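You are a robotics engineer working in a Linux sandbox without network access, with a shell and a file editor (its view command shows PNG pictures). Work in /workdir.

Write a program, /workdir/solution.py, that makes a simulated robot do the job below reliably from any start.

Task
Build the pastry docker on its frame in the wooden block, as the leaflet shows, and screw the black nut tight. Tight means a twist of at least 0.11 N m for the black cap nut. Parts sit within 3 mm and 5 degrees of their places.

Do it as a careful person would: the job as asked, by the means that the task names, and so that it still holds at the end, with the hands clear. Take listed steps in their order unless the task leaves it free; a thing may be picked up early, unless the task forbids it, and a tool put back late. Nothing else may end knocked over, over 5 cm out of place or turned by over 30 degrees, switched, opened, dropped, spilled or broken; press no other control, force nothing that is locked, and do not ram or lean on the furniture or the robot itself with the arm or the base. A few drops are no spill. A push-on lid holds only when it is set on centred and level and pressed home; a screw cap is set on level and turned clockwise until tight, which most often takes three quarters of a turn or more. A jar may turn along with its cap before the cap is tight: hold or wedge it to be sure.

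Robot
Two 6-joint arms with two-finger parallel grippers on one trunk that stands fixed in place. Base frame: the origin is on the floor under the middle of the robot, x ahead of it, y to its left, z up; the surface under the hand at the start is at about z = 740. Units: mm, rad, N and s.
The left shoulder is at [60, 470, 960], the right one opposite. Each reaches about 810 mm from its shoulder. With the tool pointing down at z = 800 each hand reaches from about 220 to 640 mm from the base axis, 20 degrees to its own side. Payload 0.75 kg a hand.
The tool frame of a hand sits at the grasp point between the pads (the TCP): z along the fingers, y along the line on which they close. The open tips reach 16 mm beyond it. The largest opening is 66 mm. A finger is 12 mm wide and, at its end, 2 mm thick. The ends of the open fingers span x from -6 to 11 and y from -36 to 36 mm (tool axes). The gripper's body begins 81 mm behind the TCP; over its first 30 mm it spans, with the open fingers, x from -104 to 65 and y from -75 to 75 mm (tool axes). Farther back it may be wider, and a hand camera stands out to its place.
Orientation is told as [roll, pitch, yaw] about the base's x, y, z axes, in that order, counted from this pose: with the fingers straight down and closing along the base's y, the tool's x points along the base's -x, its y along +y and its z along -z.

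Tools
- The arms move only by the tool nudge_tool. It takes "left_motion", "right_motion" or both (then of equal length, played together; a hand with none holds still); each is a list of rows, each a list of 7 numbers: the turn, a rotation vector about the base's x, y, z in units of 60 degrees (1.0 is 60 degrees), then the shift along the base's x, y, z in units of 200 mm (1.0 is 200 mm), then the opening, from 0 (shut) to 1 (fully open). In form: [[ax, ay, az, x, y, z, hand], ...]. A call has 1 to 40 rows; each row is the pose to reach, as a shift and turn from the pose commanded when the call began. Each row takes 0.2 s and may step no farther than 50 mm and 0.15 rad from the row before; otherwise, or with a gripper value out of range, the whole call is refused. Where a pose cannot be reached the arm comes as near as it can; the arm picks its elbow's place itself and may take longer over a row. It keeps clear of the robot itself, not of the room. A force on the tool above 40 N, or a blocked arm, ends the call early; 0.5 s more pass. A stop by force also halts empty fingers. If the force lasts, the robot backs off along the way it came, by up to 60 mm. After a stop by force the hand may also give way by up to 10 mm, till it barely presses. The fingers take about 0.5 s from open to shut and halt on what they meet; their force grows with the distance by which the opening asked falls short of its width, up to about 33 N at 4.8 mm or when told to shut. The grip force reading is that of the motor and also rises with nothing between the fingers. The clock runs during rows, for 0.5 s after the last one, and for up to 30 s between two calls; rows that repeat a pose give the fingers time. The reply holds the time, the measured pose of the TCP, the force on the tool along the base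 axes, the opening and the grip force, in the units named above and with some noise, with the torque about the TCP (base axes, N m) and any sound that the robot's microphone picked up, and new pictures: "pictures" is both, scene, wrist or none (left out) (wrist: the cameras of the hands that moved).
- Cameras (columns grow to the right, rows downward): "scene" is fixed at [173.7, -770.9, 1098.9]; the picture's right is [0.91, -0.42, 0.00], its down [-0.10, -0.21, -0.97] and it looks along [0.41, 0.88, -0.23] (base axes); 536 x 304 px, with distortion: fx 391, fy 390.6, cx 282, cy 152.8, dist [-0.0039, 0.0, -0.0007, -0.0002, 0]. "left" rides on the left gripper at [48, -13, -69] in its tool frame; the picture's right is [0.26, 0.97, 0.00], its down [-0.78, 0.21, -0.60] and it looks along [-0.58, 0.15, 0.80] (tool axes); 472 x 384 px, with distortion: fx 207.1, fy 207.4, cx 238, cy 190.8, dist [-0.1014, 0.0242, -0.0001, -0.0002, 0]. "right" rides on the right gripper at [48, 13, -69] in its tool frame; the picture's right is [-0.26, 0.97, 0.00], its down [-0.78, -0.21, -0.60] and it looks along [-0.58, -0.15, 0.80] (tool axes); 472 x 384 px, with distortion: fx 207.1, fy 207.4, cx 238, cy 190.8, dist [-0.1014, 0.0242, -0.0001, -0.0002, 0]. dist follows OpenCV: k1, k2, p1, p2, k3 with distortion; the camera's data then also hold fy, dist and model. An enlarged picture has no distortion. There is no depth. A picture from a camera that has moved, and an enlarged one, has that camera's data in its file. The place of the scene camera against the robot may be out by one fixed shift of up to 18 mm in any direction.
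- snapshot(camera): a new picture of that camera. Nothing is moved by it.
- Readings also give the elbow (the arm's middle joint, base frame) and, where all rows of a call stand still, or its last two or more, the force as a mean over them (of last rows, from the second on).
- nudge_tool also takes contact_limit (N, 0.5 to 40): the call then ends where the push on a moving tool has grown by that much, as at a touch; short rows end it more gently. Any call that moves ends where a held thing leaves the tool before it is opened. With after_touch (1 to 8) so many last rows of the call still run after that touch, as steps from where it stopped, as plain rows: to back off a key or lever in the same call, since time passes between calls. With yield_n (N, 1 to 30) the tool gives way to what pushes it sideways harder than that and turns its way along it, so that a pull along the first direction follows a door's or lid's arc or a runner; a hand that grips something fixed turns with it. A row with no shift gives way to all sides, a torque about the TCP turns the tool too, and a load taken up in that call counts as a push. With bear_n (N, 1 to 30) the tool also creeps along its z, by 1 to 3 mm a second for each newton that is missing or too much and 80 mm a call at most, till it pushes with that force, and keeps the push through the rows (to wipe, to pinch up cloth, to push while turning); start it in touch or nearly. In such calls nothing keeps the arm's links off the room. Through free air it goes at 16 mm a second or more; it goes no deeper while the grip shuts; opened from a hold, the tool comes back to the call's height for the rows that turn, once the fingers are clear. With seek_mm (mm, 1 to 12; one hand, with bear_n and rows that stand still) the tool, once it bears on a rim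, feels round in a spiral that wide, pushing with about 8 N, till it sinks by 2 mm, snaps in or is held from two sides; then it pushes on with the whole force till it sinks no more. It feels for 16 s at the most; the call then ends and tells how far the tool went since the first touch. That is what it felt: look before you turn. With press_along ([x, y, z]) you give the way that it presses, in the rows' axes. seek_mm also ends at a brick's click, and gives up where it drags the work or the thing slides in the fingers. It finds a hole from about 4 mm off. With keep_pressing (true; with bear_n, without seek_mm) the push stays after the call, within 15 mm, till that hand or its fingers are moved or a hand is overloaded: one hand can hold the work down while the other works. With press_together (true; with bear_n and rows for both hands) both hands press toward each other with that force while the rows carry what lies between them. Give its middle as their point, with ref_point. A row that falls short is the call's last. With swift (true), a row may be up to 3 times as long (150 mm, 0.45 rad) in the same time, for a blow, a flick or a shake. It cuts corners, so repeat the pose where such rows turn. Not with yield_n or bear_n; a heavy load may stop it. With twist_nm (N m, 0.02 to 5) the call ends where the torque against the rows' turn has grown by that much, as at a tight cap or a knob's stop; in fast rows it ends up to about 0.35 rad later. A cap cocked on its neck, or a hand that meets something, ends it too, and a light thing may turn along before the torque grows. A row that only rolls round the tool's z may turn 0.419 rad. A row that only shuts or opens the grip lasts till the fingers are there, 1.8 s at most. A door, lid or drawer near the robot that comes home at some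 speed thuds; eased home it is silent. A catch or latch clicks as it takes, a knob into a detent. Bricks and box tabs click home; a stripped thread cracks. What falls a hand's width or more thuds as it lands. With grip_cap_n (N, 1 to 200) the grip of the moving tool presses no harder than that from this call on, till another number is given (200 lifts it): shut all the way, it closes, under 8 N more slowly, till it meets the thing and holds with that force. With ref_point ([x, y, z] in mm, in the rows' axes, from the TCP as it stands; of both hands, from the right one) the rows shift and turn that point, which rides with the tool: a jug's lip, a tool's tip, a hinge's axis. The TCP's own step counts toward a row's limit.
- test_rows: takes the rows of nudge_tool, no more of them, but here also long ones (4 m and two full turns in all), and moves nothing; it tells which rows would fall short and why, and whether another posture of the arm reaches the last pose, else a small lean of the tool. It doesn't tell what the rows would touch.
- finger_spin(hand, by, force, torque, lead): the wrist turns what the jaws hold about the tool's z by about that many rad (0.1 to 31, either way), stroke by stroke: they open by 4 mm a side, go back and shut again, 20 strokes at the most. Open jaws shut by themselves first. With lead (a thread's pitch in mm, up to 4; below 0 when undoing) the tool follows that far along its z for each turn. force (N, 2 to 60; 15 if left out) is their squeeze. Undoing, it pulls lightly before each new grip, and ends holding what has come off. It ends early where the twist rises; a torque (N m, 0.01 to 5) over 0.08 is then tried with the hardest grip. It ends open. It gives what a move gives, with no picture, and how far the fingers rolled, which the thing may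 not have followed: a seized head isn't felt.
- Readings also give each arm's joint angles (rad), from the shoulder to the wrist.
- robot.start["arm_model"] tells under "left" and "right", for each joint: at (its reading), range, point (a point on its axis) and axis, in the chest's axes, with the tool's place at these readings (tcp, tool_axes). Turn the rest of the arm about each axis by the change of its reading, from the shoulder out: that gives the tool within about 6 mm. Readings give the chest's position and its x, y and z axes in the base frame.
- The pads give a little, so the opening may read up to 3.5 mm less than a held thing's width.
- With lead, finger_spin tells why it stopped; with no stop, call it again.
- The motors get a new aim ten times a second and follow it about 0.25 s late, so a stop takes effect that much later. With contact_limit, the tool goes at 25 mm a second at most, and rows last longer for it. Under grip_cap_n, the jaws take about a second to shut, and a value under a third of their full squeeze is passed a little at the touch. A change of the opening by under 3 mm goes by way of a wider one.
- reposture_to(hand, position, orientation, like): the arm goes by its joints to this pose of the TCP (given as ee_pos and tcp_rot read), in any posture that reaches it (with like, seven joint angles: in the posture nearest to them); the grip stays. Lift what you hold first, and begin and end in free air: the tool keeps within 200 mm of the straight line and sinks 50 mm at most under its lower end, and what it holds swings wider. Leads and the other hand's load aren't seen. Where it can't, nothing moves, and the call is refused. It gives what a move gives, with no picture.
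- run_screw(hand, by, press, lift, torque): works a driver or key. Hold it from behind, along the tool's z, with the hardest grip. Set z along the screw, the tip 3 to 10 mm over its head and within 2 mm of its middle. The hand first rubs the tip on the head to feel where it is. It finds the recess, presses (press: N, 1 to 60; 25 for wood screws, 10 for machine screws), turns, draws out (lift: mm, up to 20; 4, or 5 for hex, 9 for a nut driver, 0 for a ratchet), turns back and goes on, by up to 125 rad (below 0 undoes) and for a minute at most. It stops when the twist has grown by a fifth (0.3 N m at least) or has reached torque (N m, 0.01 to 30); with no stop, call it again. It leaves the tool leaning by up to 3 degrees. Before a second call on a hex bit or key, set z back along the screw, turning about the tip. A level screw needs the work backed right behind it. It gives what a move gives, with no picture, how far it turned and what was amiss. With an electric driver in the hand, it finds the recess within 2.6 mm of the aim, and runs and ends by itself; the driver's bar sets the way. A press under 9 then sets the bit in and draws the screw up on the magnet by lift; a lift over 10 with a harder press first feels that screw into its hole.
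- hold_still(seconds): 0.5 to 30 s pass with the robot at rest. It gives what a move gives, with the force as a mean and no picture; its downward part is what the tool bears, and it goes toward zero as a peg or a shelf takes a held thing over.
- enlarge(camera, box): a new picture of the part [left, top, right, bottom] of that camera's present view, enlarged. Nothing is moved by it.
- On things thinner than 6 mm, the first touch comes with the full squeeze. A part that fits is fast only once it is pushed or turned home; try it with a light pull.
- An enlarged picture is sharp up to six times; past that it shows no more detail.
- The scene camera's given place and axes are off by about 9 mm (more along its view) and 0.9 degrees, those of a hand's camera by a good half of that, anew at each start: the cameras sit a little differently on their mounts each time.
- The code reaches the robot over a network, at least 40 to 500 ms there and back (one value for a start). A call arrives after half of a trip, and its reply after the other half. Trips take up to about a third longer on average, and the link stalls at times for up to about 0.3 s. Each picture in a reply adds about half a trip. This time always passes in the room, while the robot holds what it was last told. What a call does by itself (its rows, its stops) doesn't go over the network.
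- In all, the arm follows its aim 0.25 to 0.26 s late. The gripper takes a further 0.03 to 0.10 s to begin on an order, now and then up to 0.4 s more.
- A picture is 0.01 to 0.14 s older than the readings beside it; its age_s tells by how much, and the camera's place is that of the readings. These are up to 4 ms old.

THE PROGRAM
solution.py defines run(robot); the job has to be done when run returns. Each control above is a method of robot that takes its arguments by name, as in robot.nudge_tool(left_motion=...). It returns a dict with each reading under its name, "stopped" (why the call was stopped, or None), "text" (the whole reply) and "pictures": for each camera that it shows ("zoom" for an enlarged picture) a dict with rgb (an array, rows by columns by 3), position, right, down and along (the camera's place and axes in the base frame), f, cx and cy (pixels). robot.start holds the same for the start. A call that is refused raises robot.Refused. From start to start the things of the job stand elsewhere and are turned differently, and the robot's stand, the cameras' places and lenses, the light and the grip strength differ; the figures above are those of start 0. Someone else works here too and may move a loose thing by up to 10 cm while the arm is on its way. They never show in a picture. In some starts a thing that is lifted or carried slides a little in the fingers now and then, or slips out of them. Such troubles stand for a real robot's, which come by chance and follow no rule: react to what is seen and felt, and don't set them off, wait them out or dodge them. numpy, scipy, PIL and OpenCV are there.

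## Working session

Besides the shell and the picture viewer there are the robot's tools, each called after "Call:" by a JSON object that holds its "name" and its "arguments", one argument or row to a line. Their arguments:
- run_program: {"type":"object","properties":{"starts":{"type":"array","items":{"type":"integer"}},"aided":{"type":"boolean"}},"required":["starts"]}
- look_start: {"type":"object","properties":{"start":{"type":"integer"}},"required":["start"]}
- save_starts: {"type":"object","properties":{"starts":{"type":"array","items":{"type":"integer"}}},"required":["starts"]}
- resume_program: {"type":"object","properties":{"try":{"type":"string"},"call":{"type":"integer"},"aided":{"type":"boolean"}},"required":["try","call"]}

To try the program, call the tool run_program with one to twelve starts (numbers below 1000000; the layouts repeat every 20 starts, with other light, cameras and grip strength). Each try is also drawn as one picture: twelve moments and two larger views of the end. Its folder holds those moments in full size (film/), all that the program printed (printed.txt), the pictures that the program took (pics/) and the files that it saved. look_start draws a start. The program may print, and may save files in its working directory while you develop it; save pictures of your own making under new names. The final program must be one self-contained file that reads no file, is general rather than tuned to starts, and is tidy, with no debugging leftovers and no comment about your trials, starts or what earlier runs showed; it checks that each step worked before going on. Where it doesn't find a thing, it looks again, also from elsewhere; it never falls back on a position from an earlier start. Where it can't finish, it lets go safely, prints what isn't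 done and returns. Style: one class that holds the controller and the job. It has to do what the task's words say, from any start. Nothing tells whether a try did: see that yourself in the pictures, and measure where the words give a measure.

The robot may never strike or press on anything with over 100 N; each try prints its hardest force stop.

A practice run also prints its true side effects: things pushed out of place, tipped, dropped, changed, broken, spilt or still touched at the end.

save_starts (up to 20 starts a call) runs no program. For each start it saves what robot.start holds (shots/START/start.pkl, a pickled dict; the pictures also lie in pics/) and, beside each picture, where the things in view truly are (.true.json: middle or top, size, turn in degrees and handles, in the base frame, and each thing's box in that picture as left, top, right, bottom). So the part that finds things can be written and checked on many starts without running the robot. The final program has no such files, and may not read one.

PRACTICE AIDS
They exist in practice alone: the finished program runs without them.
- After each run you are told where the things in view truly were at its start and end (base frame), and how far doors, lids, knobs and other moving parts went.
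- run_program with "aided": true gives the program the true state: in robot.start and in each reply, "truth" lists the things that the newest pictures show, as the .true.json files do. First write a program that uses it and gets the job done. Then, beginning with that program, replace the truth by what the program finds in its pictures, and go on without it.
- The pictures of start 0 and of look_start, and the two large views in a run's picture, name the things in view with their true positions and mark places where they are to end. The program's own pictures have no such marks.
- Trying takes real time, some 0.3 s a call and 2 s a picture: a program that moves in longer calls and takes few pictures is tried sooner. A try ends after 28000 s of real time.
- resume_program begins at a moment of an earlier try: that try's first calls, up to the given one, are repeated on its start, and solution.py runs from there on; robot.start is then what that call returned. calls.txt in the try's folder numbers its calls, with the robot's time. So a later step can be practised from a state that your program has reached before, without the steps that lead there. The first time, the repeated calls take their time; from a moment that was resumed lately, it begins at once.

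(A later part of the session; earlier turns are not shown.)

```bash
cd /workdir && cat src/4_job.py
```

```text
    # ---- getting about

    def near_frame(self, points, margin):
        """Whether any of the points lies, seen from above, within the margin of the docker's frame."""
        if self.tip is None:
            return True
        frame = np.linspace(self.tip.frame[:2, 3], 1.5 * self.handle[:2] - 0.5 * self.tip.frame[:2, 3], 12)
        return np.linalg.norm(np.reshape(points, (-1, 1, 3))[..., :2] - frame, axis=2).min() < margin

    def travel(self, arm, goal):
        """Takes the hand to a pose over whatever is in the way, once the other arm is parked."""
        if self.working not in (None, arm):
            self.park(self.working)
        self.working = arm
        start = self.hand(arm)
        line = np.linspace(start[:3, 3], goal[:3, 3], 20)
        if np.linalg.norm(line[-1, :2] - line[0, :2]) < 15:
            return self.glide(arm, goal)
        way = [shifted(start, UP * max(0, self.safe_height(line[0]) - line[0, 2]))]
        for share in np.linspace(0, 1, 7)[1:]:
            step = between(start, goal, share)
            around = line[np.abs(np.linspace(0, 1, 20) - share) < 0.2]
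            way.append(shifted(step, UP * max(0, self.safe_height(around) - step[2, 3])))
        if way[1][2, 3] > way[0][2, 3] and self.near_frame(line[0], 110):
            way[0][2, 3] = way[1][2, 3]
        return self.glide(arm, *way, goal, pace=32)

    def safe_height(self, points):
        if self.tip is None:
            return TABLE_Z + 80
        return self.tip.frame[2, 3] + 30 if self.near_frame(points, 105) else self.tip.frame[2, 3] - AXLE_LENGTH + 5

    def around(self, arm, reach, heading, height):
        """A point at a reach from the arm's shoulder; the heading counts toward the other arm."""
        heading *= -np.sign(arm.shoulder[1])
        return np.array([*(arm.shoulder[:2] + reach * np.array([np.cos(heading), np.sin(heading)])), height])

    def reaches(self, arm, point):
        return 230 < np.linalg.norm(point[:2] - arm.shoulder[:2]) < REACH

    def park(self, arm):
        place = self.around(arm, 300, 20 * DEG, TABLE_Z + 190)
        self.working = arm
        self.travel(arm, pose(place, leaning(self.heading_to(arm, place), 0)))
        self.working = None

    # ---- finding things

    def survey_points(self, arm):
        return [self.around(arm, reach, heading * DEG, TABLE_Z) for reach, heading in
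                ((560, 25), (560, 57), (380, 45), (400, 10), (600, 3), (660, 40), (660, 20))]

    def scan(self, arm, point, distance):
        """Takes a wide picture toward a point and notes the parts that it seems to show."""
        self.travel(arm, self.viewpoint(arm, point, distance))
        view = self.look(arm)
        fresh = [SimpleNamespace(kind=kind, frame=pose(place), sightings=[])
                 for kind in WIDTH for place in spot_parts(view, kind)]
        fresh = [part for part in fresh if self.reaches(arm, part.frame[:3, 3]) and not self.on_frame(view, part.frame[:3, 3]) and
                 all(kind != part.kind or np.linalg.norm(place - part.frame[:3, 3]) > 20 for kind, place in self.rejected)]
        self.spotted = fresh + [old for old in self.spotted if np.linalg.norm(old.frame[:2, 3] - point[:2]) > 50 and
                                all(new.kind != old.kind or np.linalg.norm(gap(new.frame, old.frame)[:2]) > 45
                                    for new in fresh)]
        self.note("scan", [(part.kind, part.frame[:2, 3].round().tolist()) for part in fresh])
        return view, sorted(fresh, key=lambda part: np.linalg.norm(part.frame[:2, 3] - point[:2]))

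    def on_frame(self, view, place):
        """Whether what is seen toward a place is the stack on the axle."""
        if self.tip is None:
            return False
        axle = self.tip.frame[:3, 3] - np.outer(np.linspace(0, AXLE_LENGTH, 10), UP)
        return np.linalg.norm(np.cross(axle - place, unit(place - view.frame[:3, 3])), axis=1).min() < 18

    def learn_arm(self, arm):
        """Calibrates an arm and its camera on a wheel, seen from several sides."""
        camera_found, noted = False, self.spotted
        for point in self.survey_points(arm):
            self.travel(arm, self.viewpoint(arm, point, 260))
            camera_found = camera_found or self.find_camera(arm)
            if not camera_found:
                continue
            for wheel in [part for part in self.scan(arm, point, 260)[1] if part.kind == "wheel"][:3]:
                if self.reaches(arm, wheel.frame[:3, 3]) and self.circle(arm, wheel):
                    arm.calibrated, self.spotted = True, noted
                    self.scan(arm, point, 280)
                    return
                arm.things = []
        raise RuntimeError(f"the {arm.name} arm found no wheel to calibrate on")

    def circle(self, arm, wheel):
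        if not self.sight(arm, wheel, 20):
            return False
        for distance, heading, lean in ((190, 0, 18), (150, 35, 22), (150, -35, 22), (145, 0, 8), (150, 0, 30)):
            place = wheel.frame[:3, 3]
            self.glide(arm, self.viewpoint(arm, place, distance, self.heading_to(arm, place) + heading * DEG, lean * DEG))
            if not self.sight(arm, wheel, 20):
                return False
        return True

    def find_axle(self):
        """Finds the frame by its handle, then the axle at one end of it. The arm that reaches it builds."""
        self.tip = None
        for outlooks in (((690, 45), (640, 55)), ((690, 25), (690, 65), (520, 55), (520, 25), (660, 5))):
            for arm in (self.builder, self.helper):
                for reach, heading in outlooks:
                    point = self.around(arm, reach, heading * DEG, TABLE_Z + HANDLE_HEIGHT)
                    handle = spot_handle(self.scan(arm, point, 260)[0])
                    for side in (1, -1) if handle else ():
                        place = handle[0] + side * 115 * handle[1] + UP * 47
                        if self.reaches(arm, place) and self.confirm_axle(arm, place):
                            self.handle = handle[0]
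                            self.builder, self.helper = arm, self.arms[arm is self.arms[0]]
                            return
        raise RuntimeError("the frame's axle was not found")

    def confirm_axle(self, arm, place):
        """Looks for the axle's collar, or for the top wheel on it, and from there for its tip."""
        kind, depth = ("wheel", self.seat((self.level - 1) // 2 * 2)) if self.level else ("collar", self.seat(0))
        self.glide(arm, self.viewpoint(arm, place, 165))
        foot = self.measure(arm, kind, pose(place - UP * depth), 35)
        if foot is None:
            return False
        tip = SimpleNamespace(kind="tip", frame=pose(self.placed(arm, foot)[:3, 3] + UP * depth), sightings=[])
        if self.sight(arm, tip, 8) or self.sight(arm, tip, 20):
            self.tip = tip
        return self.tip is not None

    def find(self, kind):
        """Gives an arm and a part of that kind that it has just measured; the builder's parts go first."""
        sweep = [(arm, point) for arm in (self.builder, self.helper) for point in self.survey_points(arm)]
        left_to_scan = [(arm, point, distance) for distance in (280, 220) for arm, point in sweep]
        for _ in range(60):
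            noted = [(arm is self.helper, np.linalg.norm(gap(self.hand(arm), part.frame)[:3]), arm, part.frame[:3, 3])
                     for arm in self.arms for part in self.spotted
                     if part.kind == kind and self.reaches(arm, part.frame[:3, 3])]
            if noted:
                arm, place = min(noted, key=lambda entry: entry[:2])[2:]
                for part in self.scan(arm, place, 190)[1]:
                    if part.kind == kind and np.linalg.norm(part.frame[:2, 3] - place[:2]) < 50:
                        self.spotted = [other for other in self.spotted if other is not part]
                        if self.sight(arm, part, 14):
                            return arm, part
                        self.rejected.append((kind, part.frame[:3, 3]))
            elif left_to_scan:
                if len(left_to_scan) == len(sweep):
                    self.rejected = []
                self.scan(*left_to_scan.pop(0))
        raise RuntimeError(f"no {kind} was found")

    # ---- handling parts

    def grasp_pose(self, arm, part):
        """Where the hand takes a part; on a wheel the fingers meet two opposite spikes."""
        heading = self.heading_to(arm, part.frame[:3, 3])
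        if part.kind == "wheel":
            heading += wrapped(spin_of(part.frame) - heading, PITCH)
        beyond = 1.0 if part.kind == "nut" else 3.0
        return pose(part.frame[:3, 3] + turn(UP * heading) @ [beyond, 0, GRIP_HEIGHT[part.kind]], leaning(heading, LEAN))

    def pick(self, arm, part):
        """Grips a part and lifts it. Gives its pose in the hand, or None."""
        arm.opening = min(FULL_OPENING, WIDTH[part.kind] + 22)
        self.travel(arm, shifted(self.grasp_pose(arm, part), UP * 40))
        self.glide(arm, shifted(self.grasp_pose(arm, part), UP * 7))
        if not self.sight(arm, part, 5):
            return None
        self.settle(arm, self.grasp_pose(arm, part), (1.6, 1.2), 4)
        held = inverse(self.hand(arm)) @ part.frame
        held[1, 3] = 0
        self.set_opening(arm, 0)
        self.glide(arm, shifted(self.hand(arm), UP * 25), free=False)
        return self.check_held(arm, part.kind, held)

    def holding(self, arm):
        return arm.opening == 0 and self.reading[arm.name + "_grip_width"] > 5

    def check_held(self, arm, kind, held):
        """Measures where a part sits in the fingers. None if it is gone, askew or about to slide out."""
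        found = self.holding(arm) and self.measure(arm, kind, self.hand(arm) @ held, 6, (6, 0.1), True)
        if not found:
            return None
        held = inverse(self.hand(arm, found[0])) @ self.placed(arm, found)
        self.note("held", held[:3, 3], "axis", held[:3, 2], "width", self.reading[arm.name + "_grip_width"])
        return held if tilt_of(pose(0, leaning(0, LEAN)) @ held) < 10 * DEG else None

    @staticmethod
    def holding_at(held, place, heading):
        """The hand pose that has the held part upright at a place, with the fingers along a heading."""
        axes = leaning(heading, LEAN)
        axes = swing(axes @ held[:3, 2], UP) @ axes
        return pose(place - axes @ held[:3, 3], axes)

    def release(self, arm, kind, height):
        self.set_opening(arm, WIDTH[kind] + 16)
        self.glide(arm, shifted(self.hand(arm), UP * max(0, height - self.hand(arm)[2, 3])), free=False)
        arm.opening = FULL_OPENING

    def set_down(self, arm, kind):
        """Sets whatever the hand holds on the table between the arms, and opens it."""
        if not self.holding(arm):
            arm.opening = FULL_OPENING
            self.glide(arm, shifted(self.hand(arm), UP * 20), free=False)
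            return
        middle = (self.builder.shoulder + self.helper.shoulder) / 2
        spot = np.array([middle[0] + 305, middle[1], TABLE_Z])
        goal = pose(spot + UP * GRIP_HEIGHT[kind], leaning(self.heading_to(arm, spot), LEAN))
        self.travel(arm, shifted(goal, UP * 30))
        for depth in (3, 8, 13):
            self.glide(arm, shifted(goal, -UP * depth), pace=6, free=False)
            self.note("set down", gap(goal, self.hand(arm))[:3])
            if gap(goal, self.hand(arm))[2] > 3 - depth:
                break
        self.release(arm, kind, TABLE_Z + 50)
        self.spotted.append(SimpleNamespace(kind=kind, frame=pose(spot)))

    def fetch(self, kind):
        """Ends with a part of that kind in the builder's hand. Gives its pose there."""
        for _ in range(10):
            arm, part = self.find(kind)
            held = self.pick(arm, part)
            if held is not None and arm is self.builder:
                return held
            if not self.holding(arm):
                self.spotted.append(part)
            self.set_down(arm, kind)
        raise RuntimeError(f"a {kind} could not be picked up")

    # ---- stacking

    @staticmethod
    def seat(level):
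        """How far below the tip the underside of the part at that level belongs."""
        return AXLE_LENGTH - 10.0 * level

    def axle_heading(self, kind):
        """The fingers' heading at the axle: clear of the frame's bend, or for the nut where a stroke begins."""
        tip = self.tip.frame[:3, 3]
        heading = self.heading_to(self.builder, tip)
        if kind == "nut":
            return heading + STROKE
        return heading + np.clip(wrapped(spin_to(tip, self.handle) - heading, np.pi), -20 * DEG, 20 * DEG)

    def over_tip(self, held, height):
        place = self.tip.frame[:3, 3] + UP * height
        return self.holding_at(held, place, self.axle_heading(ORDER[self.level]))

    def from_tip(self, held):
        way = (self.hand(self.builder) @ held)[:3, 3] - self.tip.frame[:3, 3]
        self.note("from tip", way)
        return way

    def line_up(self, kind, held):
        """Measures the held part and the tip from one pose. Gives the part's pose in the hand, or None."""
        arm = self.builder
        self.travel(arm, self.over_tip(held, 40))
        self.tip.sightings = []
        if self.sight(arm, self.tip, 6) or self.sight(arm, self.tip, 25):
            return self.check_held(arm, kind, held)
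        self.set_down(arm, kind)
        self.find_axle()
        return None

    def hover(self, held):
        """Brings the held part to just above the tip, centred."""
        self.glide(self.builder, self.over_tip(held, 10))
        for _ in range(5):
            self.glide(self.builder, self.over_tip(held, 3.5), pace=4)
            way = self.from_tip(held)
            if np.hypot(*way[:2]) < 0.9 or way[2] < -1:
                break

    def slip_on(self, held, enough):
        """Lowers the held part lightly on the tip. Tells whether it sank by enough."""
        self.hover(held)
        miss = np.zeros(3)
        for depth in (5, 9):
            self.glide(self.builder, shifted(self.over_tip(held, -depth), -miss), pace=3, free=False)
            way = self.from_tip(held)
            if way[2] < -enough:
                return True
            miss[:2] = way[:2]
        return False

    def thread(self, kind, held):
        """Puts the held part on the axle, lowers it to its seat and lets go. Tells whether it got there."""
        arm = self.builder
        for _ in range(8):
            held = self.line_up(kind, held)
            if held is None:
                break
            if self.slip_on(held, 3.5):
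                self.glide(arm, self.over_tip(held, -13), pace=6, free=False)
                seen = self.check_held(arm, kind, held)
                if seen is not None and np.hypot(*self.from_tip(seen)[:2]) < 5 and self.from_tip(seen)[2] < -6:
                    self.glide(arm, self.over_tip(seen, 1 - self.seat(self.level)), pace=10, free=False)
                    self.from_tip(seen)
                    self.release(arm, kind, self.tip.frame[2, 3] + 30)
                    return True
        self.set_down(arm, kind)
        return False

    def seated(self, kind, depth):
        """Whether a part of that kind is seen on the axle, that far below the tip."""
        arm, place = self.builder, self.tip.frame[:3, 3] - UP * depth
        for side in (0, 25, -25):
            if side or np.linalg.norm(gap(self.hand(arm), self.tip.frame)[:2]) > 15:
                heading = self.axle_heading("wheel") + side * DEG
                self.travel(arm, pose(self.tip.frame[:3, 3] + UP * 30, leaning(heading, LEAN)))
            found = self.measure(arm, kind, pose(place), 5, (4, 0.02))
            if found and np.abs(self.placed(arm, found)[:3, 3] - place).max() < 4.5:
                return True
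        return False

    def stack(self, kind):
        for _ in range(6):
            threaded = self.thread(kind, self.fetch(kind))
            if self.seated(kind, self.seat(self.level)):
                return
            if threaded:
                raise RuntimeError(f"a {kind} went on the axle but is not seen at its place")
        raise RuntimeError(f"a {kind} would not go on the axle")

    # ---- the nut

    def nut_grasp(self, place, side):
        """The hand pose on the nut, swung about the axle by side (counterclockwise from above).

        The arm does not reach the axle with its fingers upright, so the leaning hand swings round it."""
        heading = self.heading_to(self.builder, place) + side
        return pose(place + turn(UP * heading) @ [1.5, 0, 6.5], leaning(heading, LEAN))

    def start_nut(self, held):
        """Sets the held nut on the tip and gives it a first stroke under a light push."""
        arm = self.builder
        for _ in range(8):
            held = self.line_up("nut", held)
            if held is None:
                break
            self.slip_on(held, 2.0)
            seen = self.check_held(arm, "nut", held)
            if seen is not None and np.hypot(*self.from_tip(seen)[:2]) < 6 and self.from_tip(seen)[2] < -2:
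                place = self.tip.frame[:3, 3] + UP * (self.from_tip(seen)[2] - 4)
                self.glide(arm, self.holding_at(seen, place, self.axle_heading("nut") - 2 * STROKE), free=False)
                return True
        self.set_down(arm, "nut")
        return False

    def regrip_nut(self, place, side, force):
        """Opens, swings back to a side, measures the nut and grips it. Gives its place, or None if it is gone."""
        arm = self.builder
        self.set_opening(arm, WIDTH["nut"] + 14)
        for back_off in (0, 10, 25):
            self.glide(arm, shifted(self.nut_grasp(place, side), UP * back_off), pace=33)
            found = self.measure(arm, "nut", pose(place), 5, (6, 0.03))
            if found and np.linalg.norm(self.placed(arm, found)[:3, 3] - place) < 8:
                place = self.placed(arm, found)[:3, 3]
                if np.abs(gap(self.hand(arm), self.nut_grasp(place, side))[:3]).max() > 2.5:
                    self.settle(arm, self.nut_grasp(place, side), (2.0, 2.0), 3)
                self.set_opening(arm, 0, grip_cap_n=force)
                self.note("nut from tip", place - self.tip.frame[:3, 3])
                return place
        return None

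    def twist(self):
        """The clockwise twist that the builder's motors read."""
        self.note("twist", self.reading[self.builder.name + "_torque"], self.reading[self.builder.name + "_wrist_force"])
        return self.reading[self.builder.name + "_torque"][2]

    def tighten(self, place, idle):
        """Turns the gripped nut on by small steps. Gives the twist that it bears, beyond the idle reading."""
        twists = [0.0, 0.0]
        for side in np.arange(17, -11, -3) * DEG:
            self.glide(self.builder, self.nut_grasp(place, side), pace=5, free=False)
            twists.append(self.twist() - idle)
            if twists[-1] > AIMED_TWIST and twists[-2] > TIGHT or min(twists[-4:]) > 1.3 * TIGHT:
                return min(twists[-2:])
        return 0.0

    def screw(self):
        """Turns the nut down stroke by stroke until it is tight. Tells whether it stayed on the axle."""
        arm, place = self.builder, self.tip.frame[:3, 3] - UP * NUT_SET_ON
        idle, resisted = [0.0], False
        for stroke in range(40):
            place = self.regrip_nut(place, 20 * DEG if resisted else STROKE, 200 if resisted else 20)
            if place is None:
                return False
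            if resisted:
                twist = self.tighten(place, np.median(idle))
                if twist > TIGHT and self.tip.frame[2, 3] - place[2] < NUT_HOME - 2.5:
                    raise RuntimeError("the nut jams before it is home")
                if twist > TIGHT:
                    print(f"The nut bears a twist of {twist:.2f} N m.")
                    return True
                resisted = False
            else:
                end = shifted(self.nut_grasp(place, -STROKE), -UP * (3 if stroke < 3 else 1))
                resisted = bool(self.glide(arm, end, pace=33, free=False, twist_nm=0.13))
                if not resisted:
                    idle.append(self.twist())
                    resisted = idle[-1] > np.median(idle) + TIGHT or stroke > 28
        raise RuntimeError("the nut does not get tight")

    def fit_nut(self):
        for _ in range(4):
            started = self.start_nut(self.fetch("nut"))
            if (started or self.seated("nut", NUT_SET_ON)) and self.screw():
                self.release(self.builder, "nut", self.tip.frame[2, 3] + 30)
                if self.seated("nut", NUT_HOME):
                    return
            self.set_opening(self.builder, FULL_OPENING, grip_cap_n=200)
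        raise RuntimeError("the nut would not go on the axle")

    # ---- the job

    def build(self):
        for arm in self.arms:
            self.regain_aim(arm)
        for arm in (self.helper, self.builder):
            self.learn_arm(arm)
        self.find_axle()
        for kind in ORDER:
            if kind == "nut":
                self.fit_nut()
            else:
                self.stack(kind)
            self.level += 1
            self.note("=== LEVEL", self.level)

    def clear_away(self):
        """Lets go of whatever is held, safely, and takes the hand away from the work."""
        arm = self.working
        if arm is None:
            return
        kind = ORDER[min(self.level, len(ORDER) - 1)]
        if self.holding(arm) and self.near_frame(self.hand(arm)[:3, 3], 12) and \
                self.hand(arm)[2, 3] < self.tip.frame[2, 3] + 6:
            self.release(arm, kind, self.tip.frame[2, 3] + 30)
        elif self.holding(arm):
            self.set_down(arm, kind)
        self.park(arm)

    def run(self):
        try:
            self.build()
            print("The docker is built and its nut is tight.")
        except (RuntimeError, self.robot.Refused) as trouble:
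            print(f"Not done: {trouble}. Still to fit: {', '.join(ORDER[self.level:])}.")
        try:
            self.clear_away()
        except self.robot.Refused as trouble:
            print(f"Not done: the hand could not be taken clear ({trouble}).")
```

```bash
cd /workdir && cat src/9_dev.py; cat t5.py; cat x9.py
```

```text
import pickle, time
from PIL import Image
np.set_printoptions(precision=2, suppress=True, linewidth=220)
class Spy:
    def __init__(s, robot):
        s.robot=robot; s.start=robot.start; s.Refused=robot.Refused; s.n=0; s.t=0; s.truth=robot.start.get('truth'); s.log=[]
    def __getattr__(s, name):
        def f(**k):
            r=getattr(s.robot,name)(**k); s.n+=1; s.t=r.get('time',s.t)
            if r.get('truth'): s.truth=r['truth']
            s.log.append((s.n,name,k,{a:b for a,b in r.items() if a not in('pictures','text')}))
            if r.get('stopped'): print('  [%d] STOPPED'%s.n,name,r['stopped'])
            extra=[l for l in r['text'].split('\n') if not l.startswith(('time','left_','right_','chest','left joints','right joints')) and 'it has an f' not in l and l.strip()] if name not in('snapshot',) else []
            if extra: print('  [%d] %s:'%(s.n,name),' | '.join(extra)[:400])
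            return r
        return f
class Dev(Docker):
    def __init__(s, robot):
        s.fits=[]
        super().__init__(Spy(robot))
    def note(s,*w):
        if w[0]=='=== LEVEL': s.save('level%d'%w[1])
        print('[%d %.0fs]'%(s.robot.n,s.robot.t),*[round(x,2) if isinstance(x,float) else x for x in w])
    def seen(s,view,kind,frame,score):
        s.note('seen',kind,frame[:3,3],'axis',np.degrees(frame[:2,2]),'score',float(score))
        if kind in WIDTH: s.true(kind,frame[:3,3])
        s.fits.append(dict(n=s.robot.n,kind=kind,frame=frame,score=score,cam=view.frame,joints=view.joints,f=view.f,centre=view.centre))
        im=np.clip(view.rgb,0,255).astype('uint8').copy(); Image.fromarray(im).save('raw_%03d.png'%s.robot.n)
        _,px,_,_,outer=traced(view,kind,frame)
        for u,o in zip(px,outer): cv2.circle(im,tuple(np.round(np.clip(u,-99,999)).astype(int)),0 if kind=='tip' else 1,(0,255,0) if o else (0,120,255),-1)
        cv2.putText(im,'%d %s %.2f'%(s.robot.n,kind,score),(4,376),0,.6,(255,255,255),1)
        Image.fromarray(im).save('fit_%03d_%s.jpg'%(s.robot.n,kind),quality=88)
    def dump(s):
        pickle.dump(dict(fits=s.fits,log=s.robot.log,arms=[{k:v for k,v in vars(a).items() if k!='lens'} for a in s.arms]),open('log.pkl','wb'))
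    def save(s,tag):
        for a in s.arms: a.lens={k:(v if k!='rgb' else np.zeros(v.shape,'uint8')) for k,v in a.lens.items()}
        st={k:v for k,v in vars(s).items() if k not in('robot','fits','reading')}
        open('state_%03d_%s.z'%(s.robot.n,tag),'wb').write(zlib.compress(pickle.dumps((s.robot.n,st))))
    def true(s,kind,near=None):
        c=[t for t in (s.robot.truth or []) if kind in t['name']]
        if c:
            near=s.hand(s.builder)[:3,3] if near is None else near
            t=min(c,key=lambda t:np.linalg.norm(np.array(t['centre'])-near)); s.note('   TRUE',t['name'],t['centre'],'tilt',t.get('tilt'),'yaw',t.get('yaw'))
import zlib,base64
def restore(robot,blob):
    d=Dev.__new__(Dev); d.fits=[]; d.robot=Spy(robot)
    d.robot.n,st=pickle.loads(zlib.decompress(base64.b64decode(blob))); vars(d).update(st)
    d.take(robot.start if 'left_ee_pos' in robot.start else d.robot.hold_still(seconds=.5)); return d
from dev import *
import re
L=lib()
def fits(run,kind):
    D=pickle.load(open(run+'/log.pkl','rb')); T={}
    for l in open(run+'/printed.txt'):
        m=re.match(r'\[(\d+) .*TRUE (.*) \[(.*)\] tilt (\d+) yaw (.*)',l)
        if m and kind in m[2]: T[int(m[1])]=(np.array(eval(m[3])),float(m[4]),float(m[5]))
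    for f in D['fits']:
        if f['kind']==kind:
            v=SimpleNamespace(rgb=np.float32(Image.open(run+'/raw_%03d.png'%f['n'])),frame=f['cam'],f=f['f'],centre=f['centre'],k1=0.,k2=0.)
            yield f,v,T.get(f['n'])
if __name__=='__main__':
    rows=[]
    for f,v,t in fits('runs/014_start13','nut'):
        if t is None: continue
        F=L['pose'](f['frame'][:3,3],L['swing'](L['UP'],f['frame'][:3,2])); eye=L['carry'](L['inverse'](F),v.frame[:3,3]); near=np.arctan2(eye[1],eye[0])
        A=np.radians(np.arange(1440)/4+t[2]); R=np.linspace(15,10.5,64)
        P=np.stack([R[:,None]*np.cos(A),R[:,None]*np.sin(A),0*R[:,None]*A],-1)
        px=L['project'](v,L['carry'](F,P)); im=cv2.remap(v.rgb,np.float32(px[...,0]),np.float32(px[...,1]),cv2.INTER_LINEAR)
        im=np.uint8(255*(im/255)**.6)*(np.cos(A-near)>0.1)[None,:,None]; im=np.uint8(im); im[:6,::120]=(0,255,0); rows.append(im)
    Image.fromarray(np.concatenate(rows)).save('v/a.png')
def run(robot):
    d=Dev(robot); arm=d.builder; rng=np.random.default_rng(1)
    d.regain_aim(arm)
    print(arm.axes,arm.points)
    tip=np.array([536,64.5,900.]); h=d.heading_to(arm,tip); R=turn(UP*h)
    def at(z,o=0): return pose(tip+UP*z+o,leaning(h-20*DEG,LEAN))
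    for k in range(12):
        fine=k%3>0
        d.glide(arm,at(40,np.r_[rng.normal(0,10,2),0])); out=[]
        for z,f in((10,0),(4,fine),(4,fine),(0,fine),(-5,fine)):
            if k%3==2 and len(out)==2: z=2.5
            j=arm.joints
            d.glide(arm,at(z),pace=26 if z==10 else 3,fine=bool(f),free=z>0); out.append(str((R.T@gap(at(z),d.hand(arm))[:3]).round(1)))
        print(k%3,*out,(gap(at(z),d.hand(arm))[3:]/DEG).round(1))
    print(arm.extra_lag*1000)
```

View /workdir/start0/pics/000_scene.png

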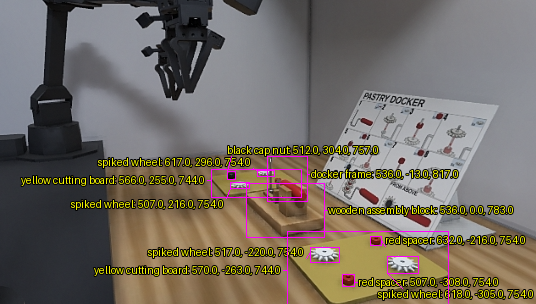

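```bash
cd /workdir && ls runs runs/016_start1 | head -60; cat t7.py; cat dev.py; grep -n "LEVEL\|Not done\|bears\|built" runs/016_start*/printed.txt
```

```text
runs:
002_start0
003_start0
004_start0
005_start0
005_start5
006_start2
007_start10
007_start5
008_start5
009_start5
010_start12
010_start5
011_start12
012_start13
012_start5
013_start13
014_start13
015_start13
016_start1
016_start3
016_start5
016_start8
017_start5
017_start8

runs/016_start1:
calls.txt
film
film.png
fit_004_fingers.jpg
fit_007_wheel.jpg
fit_009_wheel.jpg
fit_011_wheel.jpg
fit_013_wheel.jpg
fit_015_wheel.jpg
fit_017_wheel.jpg
fit_022_fingers.jpg
fit_025_wheel.jpg
fit_027_wheel.jpg
fit_029_wheel.jpg
fit_031_wheel.jpg
fit_033_wheel.jpg
fit_035_wheel.jpg
fit_041_collar.jpg
fit_042_tip.jpg
fit_045_wheel.jpg
fit_048_wheel.jpg
fit_052_wheel.jpg
fit_054_tip.jpg
fit_055_wheel.jpg
fit_060_wheel.jpg
fit_064_wheel.jpg
fit_067_spacer.jpg
fit_070_spacer.jpg
fit_074_spacer.jpg
fit_076_tip.jpg
fit_077_spacer.jpg
fit_086_spacer.jpg
fit_090_spacer.jpg
from t5 import *
import time
ims=[]
for run,pairs in (('runs/016_start1',((192,198),(192,201),(192,192))),('runs/016_start5',((None,124),(None,127),(None,247),(None,250)))):
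    D={f['n']:(f,v,t) for f,v,t in fits(run,'wheel')}
    mount=pickle.load(open(run+'/log.pkl','rb'))['arms'][0]['mount']
    for a,b in pairs:
        a=a or max(n for n in D if n<b and D[n][0]['score']>.4)
        f,v,t=D[b]; H=v.frame@L['inverse'](mount); held=mount@L['inverse'](D[a][0]['cam'])@D[a][0]['frame']
        G=[H@L['pose'](held[:3,3],L['turn']([0,p*L['DEG'],0])@held[:3,:3]) for p in(0,-8,8,-16,16,-26,26,-36,36)]
        t0=time.time(); F,s=L['locate'](v,'wheel',G,6,(6,.1))
        print(run,b,round(s,2),'tilt',np.degrees(F[:2,2]),t,(L['inverse'](H)@F)[:3,3],held[:3,3],round(time.time()-t0,2)); ims.append(draw(L,v,[('wheel',F)],1))
import os
for run in sorted(glob.glob('runs/01[026]*')):
    if not os.path.exists(run+'/log.pkl'): continue
    for f,v,t in fits(run,'fingers'):
        arm=pickle.load(open(run+'/log.pkl','rb'))['arms'][int(f['frame'][1,3]<0)]
        H=v.frame@L['inverse'](arm['nominal_mount']); F,s=L['locate'](v,'fingers',[H],14,(20,.002))
        print(run,f['n'],'old %.2f new %.2f'%(f['score'],s),(L['inverse'](H)@F)[:3,3])
mont(ims,'v/a.png',4,.8)
import json,glob,pickle,numpy as np,cv2
from PIL import Image
from mont import mont
np.set_printoptions(precision=2,suppress=True,linewidth=200)
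def load(f):
    f=f.replace('.png','').replace('.json','')
    c=json.load(open(f+'.json'))
    for k in('position','right','down','along'): c[k]=np.array(c[k])
    c['rgb']=np.array(Image.open(f+'.png').convert('RGB')); return c
def lib():
    g={}
    for f in ('src/1_geom.py','src/2_vision.py','src/2b_blobs.py'): exec(open(f).read(),g)
    return g
from types import SimpleNamespace
def toview(c):
    from scipy.spatial.transform import Rotation
    F=np.eye(4); F[:3,:3]=Rotation.from_matrix(np.c_[c['right'],c['down'],c['along']]).as_matrix(); F[:3,3]=c['position']
    d=c.get('dist',[0,0])
    return SimpleNamespace(rgb=c['rgb'].astype(np.float32),frame=F,f=c['f'],centre=np.array([c['cx'],c['cy']]),k1=d[0],k2=d[1])
def draw(L,v,items,s=1.5,crop=None):
    im=cv2.resize(np.clip(v.rgb,0,255).astype('uint8'),None,fx=s,fy=s); U=[]
    for kind,F in items:
        _,px,_,ac,outer=L['traced'](v,kind,F); U.append(px)
        for u,o in zip(px,outer): cv2.circle(im,tuple(np.round((u+.5)*s-.5).astype(int)),1,(0,255,0) if o else (0,120,255),-1)
    im=Image.fromarray(im)
    if crop:
        c=(np.concatenate(U).min(0)+np.concatenate(U).max(0))/2*s; im=im.crop((int(c[0]-crop/2),int(c[1]-crop/2),int(c[0]+crop/2),int(c[1]+crop/2)))
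    return im
runs/016_start1/printed.txt:71:[64 113s] === LEVEL 1
runs/016_start1/printed.txt:100:[90 153s] === LEVEL 2
runs/016_start1/printed.txt:127:[113 193s] === LEVEL 3
runs/016_start1/printed.txt:172:[162 284s] === LEVEL 4
runs/016_start1/printed.txt:243:[235 422s] === LEVEL 5
runs/016_start1/printed.txt:285:[279 504s] === LEVEL 6
runs/016_start1/printed.txt:333:[327 594s] === LEVEL 7
runs/016_start1/printed.txt:492:The nut bears a twist of 0.17 N m.
runs/016_start1/printed.txt:495:[508 990s] === LEVEL 8
runs/016_start1/printed.txt:496:The docker is built and its nut is tight.
runs/016_start3/printed.txt:29:Not done: the left arm found no wheel to calibrate on. Still to fit: wheel, spacer, wheel, spacer, wheel, spacer, wheel, nut.
runs/016_start5/printed.txt:75:[68 108s] === LEVEL 1
runs/016_start5/printed.txt:102:[92 143s] === LEVEL 2
runs/016_start5/printed.txt:183:[171 265s] === LEVEL 3
runs/016_start5/printed.txt:222:[212 337s] === LEVEL 4
runs/016_start5/printed.txt:291:[283 463s] === LEVEL 5
runs/016_start5/printed.txt:329:[323 534s] === LEVEL 6
runs/016_start5/printed.txt:367:[361 603s] === LEVEL 7
runs/016_start5/printed.txt:423:Not done: the frame's axle was not found. Still to fit: nut.
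runs/016_start8/printed.txt:71:[64 93s] === LEVEL 1
runs/016_start8/printed.txt:96:[86 122s] === LEVEL 2
runs/016_start8/printed.txt:125:[111 159s] === LEVEL 3
runs/016_start8/printed.txt:162:[150 221s] === LEVEL 4
runs/016_start8/printed.txt:200:[188 288s] === LEVEL 5
runs/016_start8/printed.txt:237:[227 351s] === LEVEL 6
runs/016_start8/printed.txt:275:[265 416s] === LEVEL 7
runs/016_start8/printed.txt:324:Not done: the frame's axle was not found. Still to fit: nut.
```

```bash
cd /workdir && sed -n 28,130p runs/016_start1/printed.txt | cut -c1-170; echo ......; sed -n 333,400p runs/016_start1/printed.txt | cut -c1-200
```

```text
[27 48s]    TRUE spiked wheel [508.0, 210.0, 754.0] tilt 0 yaw -90.0
[27 48s] calibration [-0.    0.76 -0.29 -2.96  0.65 -0.57  0.15  0.04  0.01] rms 0.58
[29 52s] seen wheel [509.75 215.82 746.21] axis [-0.08  0.45] score 0.75
[29 52s]    TRUE spiked wheel [508.0, 210.0, 754.0] tilt 0 yaw -90.0
[29 52s] calibration [-0.    1.33 -1.03 -2.81  1.05 -1.21  0.19 -0.13  0.04] rms 0.73
[31 57s] seen wheel [510.18 214.95 742.95] axis [ 0.26 -0.06] score 0.57
[31 57s]    TRUE spiked wheel [508.0, 210.0, 754.0] tilt 0 yaw -90.0
[31 57s] calibration [-0.    0.86 -0.66 -2.45  0.97 -1.75  0.07 -0.01  0.03] rms 0.77
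[33 61s] seen wheel [509.44 215.39 745.72] axis [0.36 0.42] score 0.67
[33 61s]    TRUE spiked wheel [508.0, 210.0, 754.0] tilt 0 yaw -90.0
[33 61s] calibration [-0.    0.33  0.06 -2.52  0.77 -1.14 -0.18 -0.02  0.03] rms 0.91
[35 64s] seen wheel [507.64 215.67 747.3 ] axis [-0.07 -0.  ] score 0.6
[35 64s]    TRUE spiked wheel [508.0, 210.0, 754.0] tilt 0 yaw -90.0
[35 64s] calibration [-0.    0.28  0.12 -2.43  0.76 -1.17 -0.22 -0.02  0.04] rms 0.9
[37 69s] scan [('wheel', [617.0, 298.0]), ('wheel', [507.0, 216.0]), ('spacer', [622.0, 209.0]), ('nut', [511.0, 305.0])]
[39 73s] scan [('spacer', [627.0, 213.0])]
[41 76s] seen collar [538.1   72.11 782.51] axis [ 0.01 -0.06] score 0.91
[42 76s] seen tip [538.19  71.91 863.64] axis [-0.08 -0.07] score 0.83
[44 80s] scan [('wheel', [509.0, 215.0]), ('spacer', [625.0, 208.0]), ('nut', [511.0, 305.0])]
[45 80s] seen wheel [507.78 215.75 746.89] axis [-0.13  0.11] score 0.65
[45 80s]    TRUE spiked wheel [508.0, 210.0, 754.0] tilt 0 yaw -90.0
[45 80s] calibration [-0.    0.31  0.11 -2.43  0.77 -1.17 -0.23 -0.01  0.04] rms 0.88
[48 87s] seen wheel [506.76 216.14 747.25] axis [ 0.08 -0.01] score 0.74
[48 87s]    TRUE spiked wheel [508.0, 210.0, 754.0] tilt 0 yaw -90.0
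[48 87s] calibration [-0.    0.16  0.09 -2.42  0.86 -1.15 -0.24  0.07  0.04] rms 0.86
[49 90s] settle [-0.78  0.94 -0.16] [ 0.16  0.09 -0.18]
[52 93s] seen wheel [507.64 215.26 772.98] axis [0.2  0.49] score 0.68
[52 93s]    TRUE spiked wheel [508.0, 209.0, 778.0] tilt 1 yaw -90.0
[52 93s] held [5.55 0.36 1.08] axis [-0.41  0.01 -0.91] width 49.9
[54 97s] seen tip [537.97  71.76 864.83] axis [-0.29 -0.05] score 0.84
[55 97s] seen wheel [536.15  72.5  905.41] axis [ 0.32 -0.23] score 0.62
[55 97s]    TRUE spiked wheel [535.0, 66.0, 910.0] tilt 0 yaw -119.0
[55 97s] held [5.59 0.34 1.1 ] axis [-0.41  0.01 -0.91] width 49.9
[57 102s] from tip [-0.09  0.18  1.22]
[58 104s] from tip [-0.92  0.06 -7.06]
[60 105s] seen wheel [537.15  71.39 850.  ] axis [ 0.08 -0.13] score 0.66
[60 105s]    TRUE spiked wheel [536.0, 65.0, 855.0] tilt 0 yaw -119.0
[60 105s] held [5.67 0.3  0.93] axis [-0.41  0.01 -0.91] width 49.9
[60 105s] from tip [ -0.46   0.15 -13.75]
[60 105s] from tip [ -0.46   0.15 -13.75]
[61 109s] from tip [ -0.08   0.03 -81.01]
[64 113s] seen wheel [538.95  71.79 784.29] axis [-0.21  0.02] score 0.62
[64 113s]    TRUE spiked wheel [537.0, 65.0, 789.0] tilt 0 yaw -119.0
[64 113s] === LEVEL 1
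[66 117s] scan [('wheel', [618.0, 301.0]), ('spacer', [623.0, 212.0])]
[67 117s] seen spacer [620.64 213.04 748.03] axis [ 0.35 -0.39] score 0.64
[67 117s]    TRUE red spacer [621.0, 205.0, 754.0] tilt 0 yaw -90.0
[70 123s] seen spacer [620.3  212.72 747.82] axis [ 0.25 -0.33] score 0.68
[70 123s]    TRUE red spacer [621.0, 205.0, 754.0] tilt 0 yaw -90.0
[70 123s] calibration [-0.    0.12  0.13 -2.41  0.85 -1.21 -0.22  0.07  0.04] rms 0.83
[71 125s] settle [-1.01  0.   -1.01] [ 0.06  0.08 -0.19]
[74 128s] seen spacer [620.58 213.78 770.13] axis [ 0.62 -0.51] score 0.78
[74 128s]    TRUE red spacer [621.0, 206.0, 776.0] tilt 1 yaw -90.0
[74 128s] held [6.15 0.49 2.66] axis [-0.42 -0.   -0.91] width 18.1
[76 133s] seen tip [538.5   71.52 865.01] axis [-0.2  -0.02] score 0.81
[77 133s] seen spacer [537.25  69.05 903.54] axis [ 0.11 -0.1 ] score 0.74
[77 133s]    TRUE red spacer [536.0, 62.0, 909.0] tilt 0 yaw -126.0
[77 133s] held [6.17 0.46 2.65] axis [-0.42  0.   -0.91] width 18.1
[79 137s] from tip [-0.7  -0.95  3.07]
[80 139s] from tip [-1.96 -0.06  2.18]
[81 140s] from tip [ 1.32 -0.66  5.91]
[82 142s] from tip [0.97 0.63 2.86]
[83 143s] from tip [-1.76  1.98  0.3 ]
[84 145s] from tip [ 0.08 -0.18 -4.04]
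[86 147s] seen spacer [538.05  70.69 853.68] axis [-0.36  0.02] score 0.76
[86 147s]    TRUE red spacer [537.0, 64.0, 859.0] tilt 0 yaw -126.0
[86 147s] held [6.16 0.48 2.68] axis [-0.42 -0.   -0.91] width 18.1
[86 147s] from tip [ -0.14  -0.46 -11.67]
[86 147s] from tip [ -0.14  -0.46 -11.67]
[87 150s] from tip [  0.49  -0.41 -69.84]
[90 153s] seen spacer [539.17  71.81 795.09] axis [ 0.76 -0.05] score 0.57
[90 153s]    TRUE red spacer [538.0, 64.0, 799.0] tilt 2 yaw -125.0
[90 153s] === LEVEL 2
[92 158s] scan [('wheel', [616.0, 299.0])]
[93 158s] seen wheel [614.43 299.7  748.01] axis [ 0.09 -0.05] score 0.64
[93 158s]    TRUE spiked wheel [616.0, 292.0, 754.0] tilt 0 yaw -70.0
[93 158s] calibration [-0.    0.1   0.14 -2.41  0.85 -1.21 -0.21  0.07  0.04] rms 0.82
[96 165s] seen wheel [613.58 300.09 748.34] axis [ 0.17 -0.07] score 0.74
[96 165s]    TRUE spiked wheel [616.0, 292.0, 754.0] tilt 0 yaw -70.0
[96 165s] calibration [-0.   -0.03  0.19 -2.42  0.87 -1.14 -0.22  0.1   0.04] rms 0.81
[97 168s] settle [-0.9   1.45 -1.1 ] [0.32 0.1  0.02]
[98 169s] settle [-0.02  0.19 -0.04] [0.07 0.14 0.02]
[101 172s] seen wheel [613.03 299.93 771.55] axis [ 0.26 -0.34] score 0.69
[101 172s]    TRUE spiked wheel [615.0, 292.0, 776.0] tilt 0 yaw -70.0
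[101 172s] held [3.82 0.43 1.37] axis [-0.41 -0.01 -0.91] width 49.7
[103 178s] seen tip [540.76  71.62 866.81] axis [0.96 0.16] score 0.8
[104 178s] seen wheel [537.43  71.41 903.7 ] axis [-0.02 -0.1 ] score 0.59
[104 178s]    TRUE spiked wheel [536.0, 64.0, 907.0] tilt 0 yaw -119.0
[104 178s] held [3.77 0.44 1.53] axis [-0.41 -0.01 -0.91] width 49.7
[106 183s] from tip [-0.52  0.17  3.16]
[107 185s] from tip [ 0.14  0.44 -6.22]
[109 186s] seen wheel [541.04  71.23 855.09] axis [-0.4  -0.21] score 0.64
[109 186s]    TRUE spiked wheel [540.0, 64.0, 859.0] tilt 0 yaw -119.0
[109 186s] held [3.85 0.41 1.36] axis [-0.41 -0.01 -0.91] width 49.7
[109 186s] from tip [  0.57   0.5  -12.25]
[109 186s] from tip [  0.57   0.5  -12.25]
[110 190s] from tip [ -1.63  -0.43 -60.37]
[113 193s] seen wheel [539.44  71.75 805.77] axis [1.55 0.15] score 0.65
[113 193s]    TRUE spiked wheel [538.0, 64.0, 809.0] tilt 2 yaw -119.0
[113 193s] === LEVEL 3
[116 202s] scan [('wheel', [631.0, -287.0]), ('wheel', [534.0, -191.0]), ('spacer', [657.0, -198.0]), ('spacer', [519.0, -275.0])]
[117 202s] seen spacer [ 517.18 -275.86  747.46] axis [0.45 0.14] score 0.73
[117 202s]    TRUE red spacer [508.0, -283.0, 754.0] tilt 0 yaw -101.0
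......
[327 594s] === LEVEL 7
[329 599s] scan []
[331 604s] scan [('nut', [511.0, 304.0])]
[332 604s] seen nut [509.09 304.57 749.29] axis [ 0.19 -0.07] score 0.63
[332 604s]    TRUE black cap nut [511.0, 298.0, 757.0] tilt 0 yaw -90.0
[335 610s] seen nut [507.95 304.32 749.73] axis [ 0.24 -0.17] score 0.59
[335 610s]    TRUE black cap nut [511.0, 298.0, 757.0] tilt 0 yaw -90.0
[335 610s] calibration [ 0.    0.01  0.02 -2.41  0.99 -1.04 -0.28  0.21  0.04] rms 0.75
[336 613s] settle [-0.92  0.42 -0.56] [ 0.04  0.15 -0.19]
[339 616s] seen nut [511.67 302.95 775.78] axis [-1.43  1.25] score 0.52
[339 616s]    TRUE black cap nut [512.0, 297.0, 784.0] tilt 0 yaw -90.0
[339 616s] held [3.11 0.47 6.32] axis [-0.38  0.01 -0.92] width 24.7
[341 621s] seen tip [540.53  72.27 868.81] axis [ 1.19 -0.15] score 0.78
[342 621s] seen nut [540.85  66.18 904.09] axis [-2.88  3.88] score 0.48
[342 621s]    TRUE black cap nut [539.0, 58.0, 910.0] tilt 3 yaw -60.0
[342 621s] held [3.13 0.45 6.41] axis [-0.38  0.02 -0.92] width 24.5
[344 627s] from tip [-0.18 -1.11  5.35]
[345 629s] from tip [-0.19  0.55  0.57]
[346 631s] from tip [ 1.26 -0.41 -3.62]
[347 631s] seen nut [539.15  72.54 865.17] axis [ 4.89 -1.23] score 0.3
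[347 631s]    TRUE black cap nut [540.0, 64.0, 872.0] tilt 1 yaw -60.0
[349 633s] seen tip [539.59  72.52 868.28] axis [ 1.23 -0.08] score 0.74
[350 633s] seen nut [539.99  72.5  904.86] axis [-3.17  3.68] score 0.49
[350 633s]    TRUE black cap nut [538.0, 65.0, 911.0] tilt 3 yaw -60.0
[350 633s] held [3.16 0.26 6.15] axis [-0.38  0.02 -0.92] width 24.5
[352 639s] from tip [-0.4  -0.21  3.85]
[353 641s] from tip [ 0.38 -0.32 -4.81]
[354 641s] seen nut [539.59  72.76 863.64] axis [-0.81  0.86] score 0.48
[354 641s]    TRUE black cap nut [538.0, 65.0, 870.0] tilt 0 yaw -60.0
[354 641s] held [3.38 0.53 6.11] axis [-0.39  0.01 -0.92] width 24.5
[354 641s] from tip [ 0.12 -0.1  -4.87]
[354 641s] from tip [ 0.12 -0.1  -4.87]
[354 641s] from tip [ 0.12 -0.1  -4.87]
[358 652s] seen nut [535.28  71.23 866.4 ] axis [ 2.77 -0.19] score 0.35
[358 652s]    TRUE black cap nut [538.0, 65.0, 870.0] tilt 0 yaw -160.0
[360 654s] seen nut [534.86  71.27 867.09] axis [3.43 1.77] score 0.42
[360 654s]    TRUE black cap nut [538.0, 65.0, 870.0] tilt 0 yaw -160.0
[361 657s] settle [-0.69  0.97  0.68] [0.11 0.21 0.2 ]
[362 659s] nut from tip [-4.74 -1.25 -1.18]
[363 663s] twist [0.02, -0.16, 0.07] [-4.2, 4.0, -0.1]
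[366 668s] seen nut [537.68  71.64 863.89] axis [-0.03  0.06] score 0.52
[366 668s]    TRUE black cap nut [538.0, 64.0, 869.0] tilt 0 yaw 103.0
[367 671s] settle [ 0.66 -0.04  0.21] [ 0.09 -0.14 -0.19]
[368 673s] nut from tip [-1.92 -0.88 -4.38]
[369 677s] twist [0.04, -0.08, 0.1] [-4.3, 2.8, -0.6]
[372 682s] seen nut [537.98  72.53 864.33] axis [ 0.48 -0.32] score 0.49
[372 682s]    TRUE black cap nut [539.0, 65.0, 869.0] tilt 0 yaw 4.0
[373 685s] nut from tip [-1.61  0.01 -3.94]
[374 689s] twist [-0.03, -0.11, 0.1] [-5.2, 4.4, 0.8]
[377 695s] seen nut [539.94  72.05 862.95] axis [-0.34 -0.18] score 0.5
[377 695s]    TRUE black cap nut [539.0, 64.0, 869.0] tilt 1 yaw -95.0
[378 698s] nut from tip [ 0.35 -0.47 -5.33]
[379 702s] twist [-0.09, 0.03, 0.08] [-4.9, 2.6, 0.4]
[382 707s] seen nut [540.62  72.71 863.09] axis [ 0.19 -1.13] score 0.52
[382 707s]    TRUE black cap nut [540.0, 65.0, 868.0] tilt 1 yaw 166.0
[383 711s] nut from tip [ 1.02  0.19 -5.18]
[384 715s] twist [-0.02, 0.0, 0.09] [-6.2, 3.0, 0.0]
[387 720s] seen nut [539.2   71.83 863.63] axis [ 1.09 -0.75] score 0.46
[387 720s]    TRUE black cap nut [540.0, 65.0, 868.0] tilt 1 yaw 68.0
[388 723s] nut from tip [-0.39 -0.69 -4.64]
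[389 727s] twist [-0.03, -0.02, 0.05] [-4.7, 2.6, -0.1]
[392 733s] seen nut [538.86  72.79 862.62] axis [0.26 0.11] score 0.48
[392 733s]    TRUE black cap nut [539.0, 65.0, 868.0] tilt 0 yaw -32.0
[393 736s] nut from tip [-0.74  0.27 -5.66]
[394 740s] twist [0.08, 0.01, 0.03] [-3.7, 1.8, 0.9]
[397 746s] seen nut [538.93  72.23 862.47] axis [ 0.1  -1.01] score 0.53
[397 746s]    TRUE black cap nut [539.0, 65.0, 868.0] tilt 0 yaw -132.0
[398 749s] nut from tip [-0.67 -0.29 -5.8 ]
```

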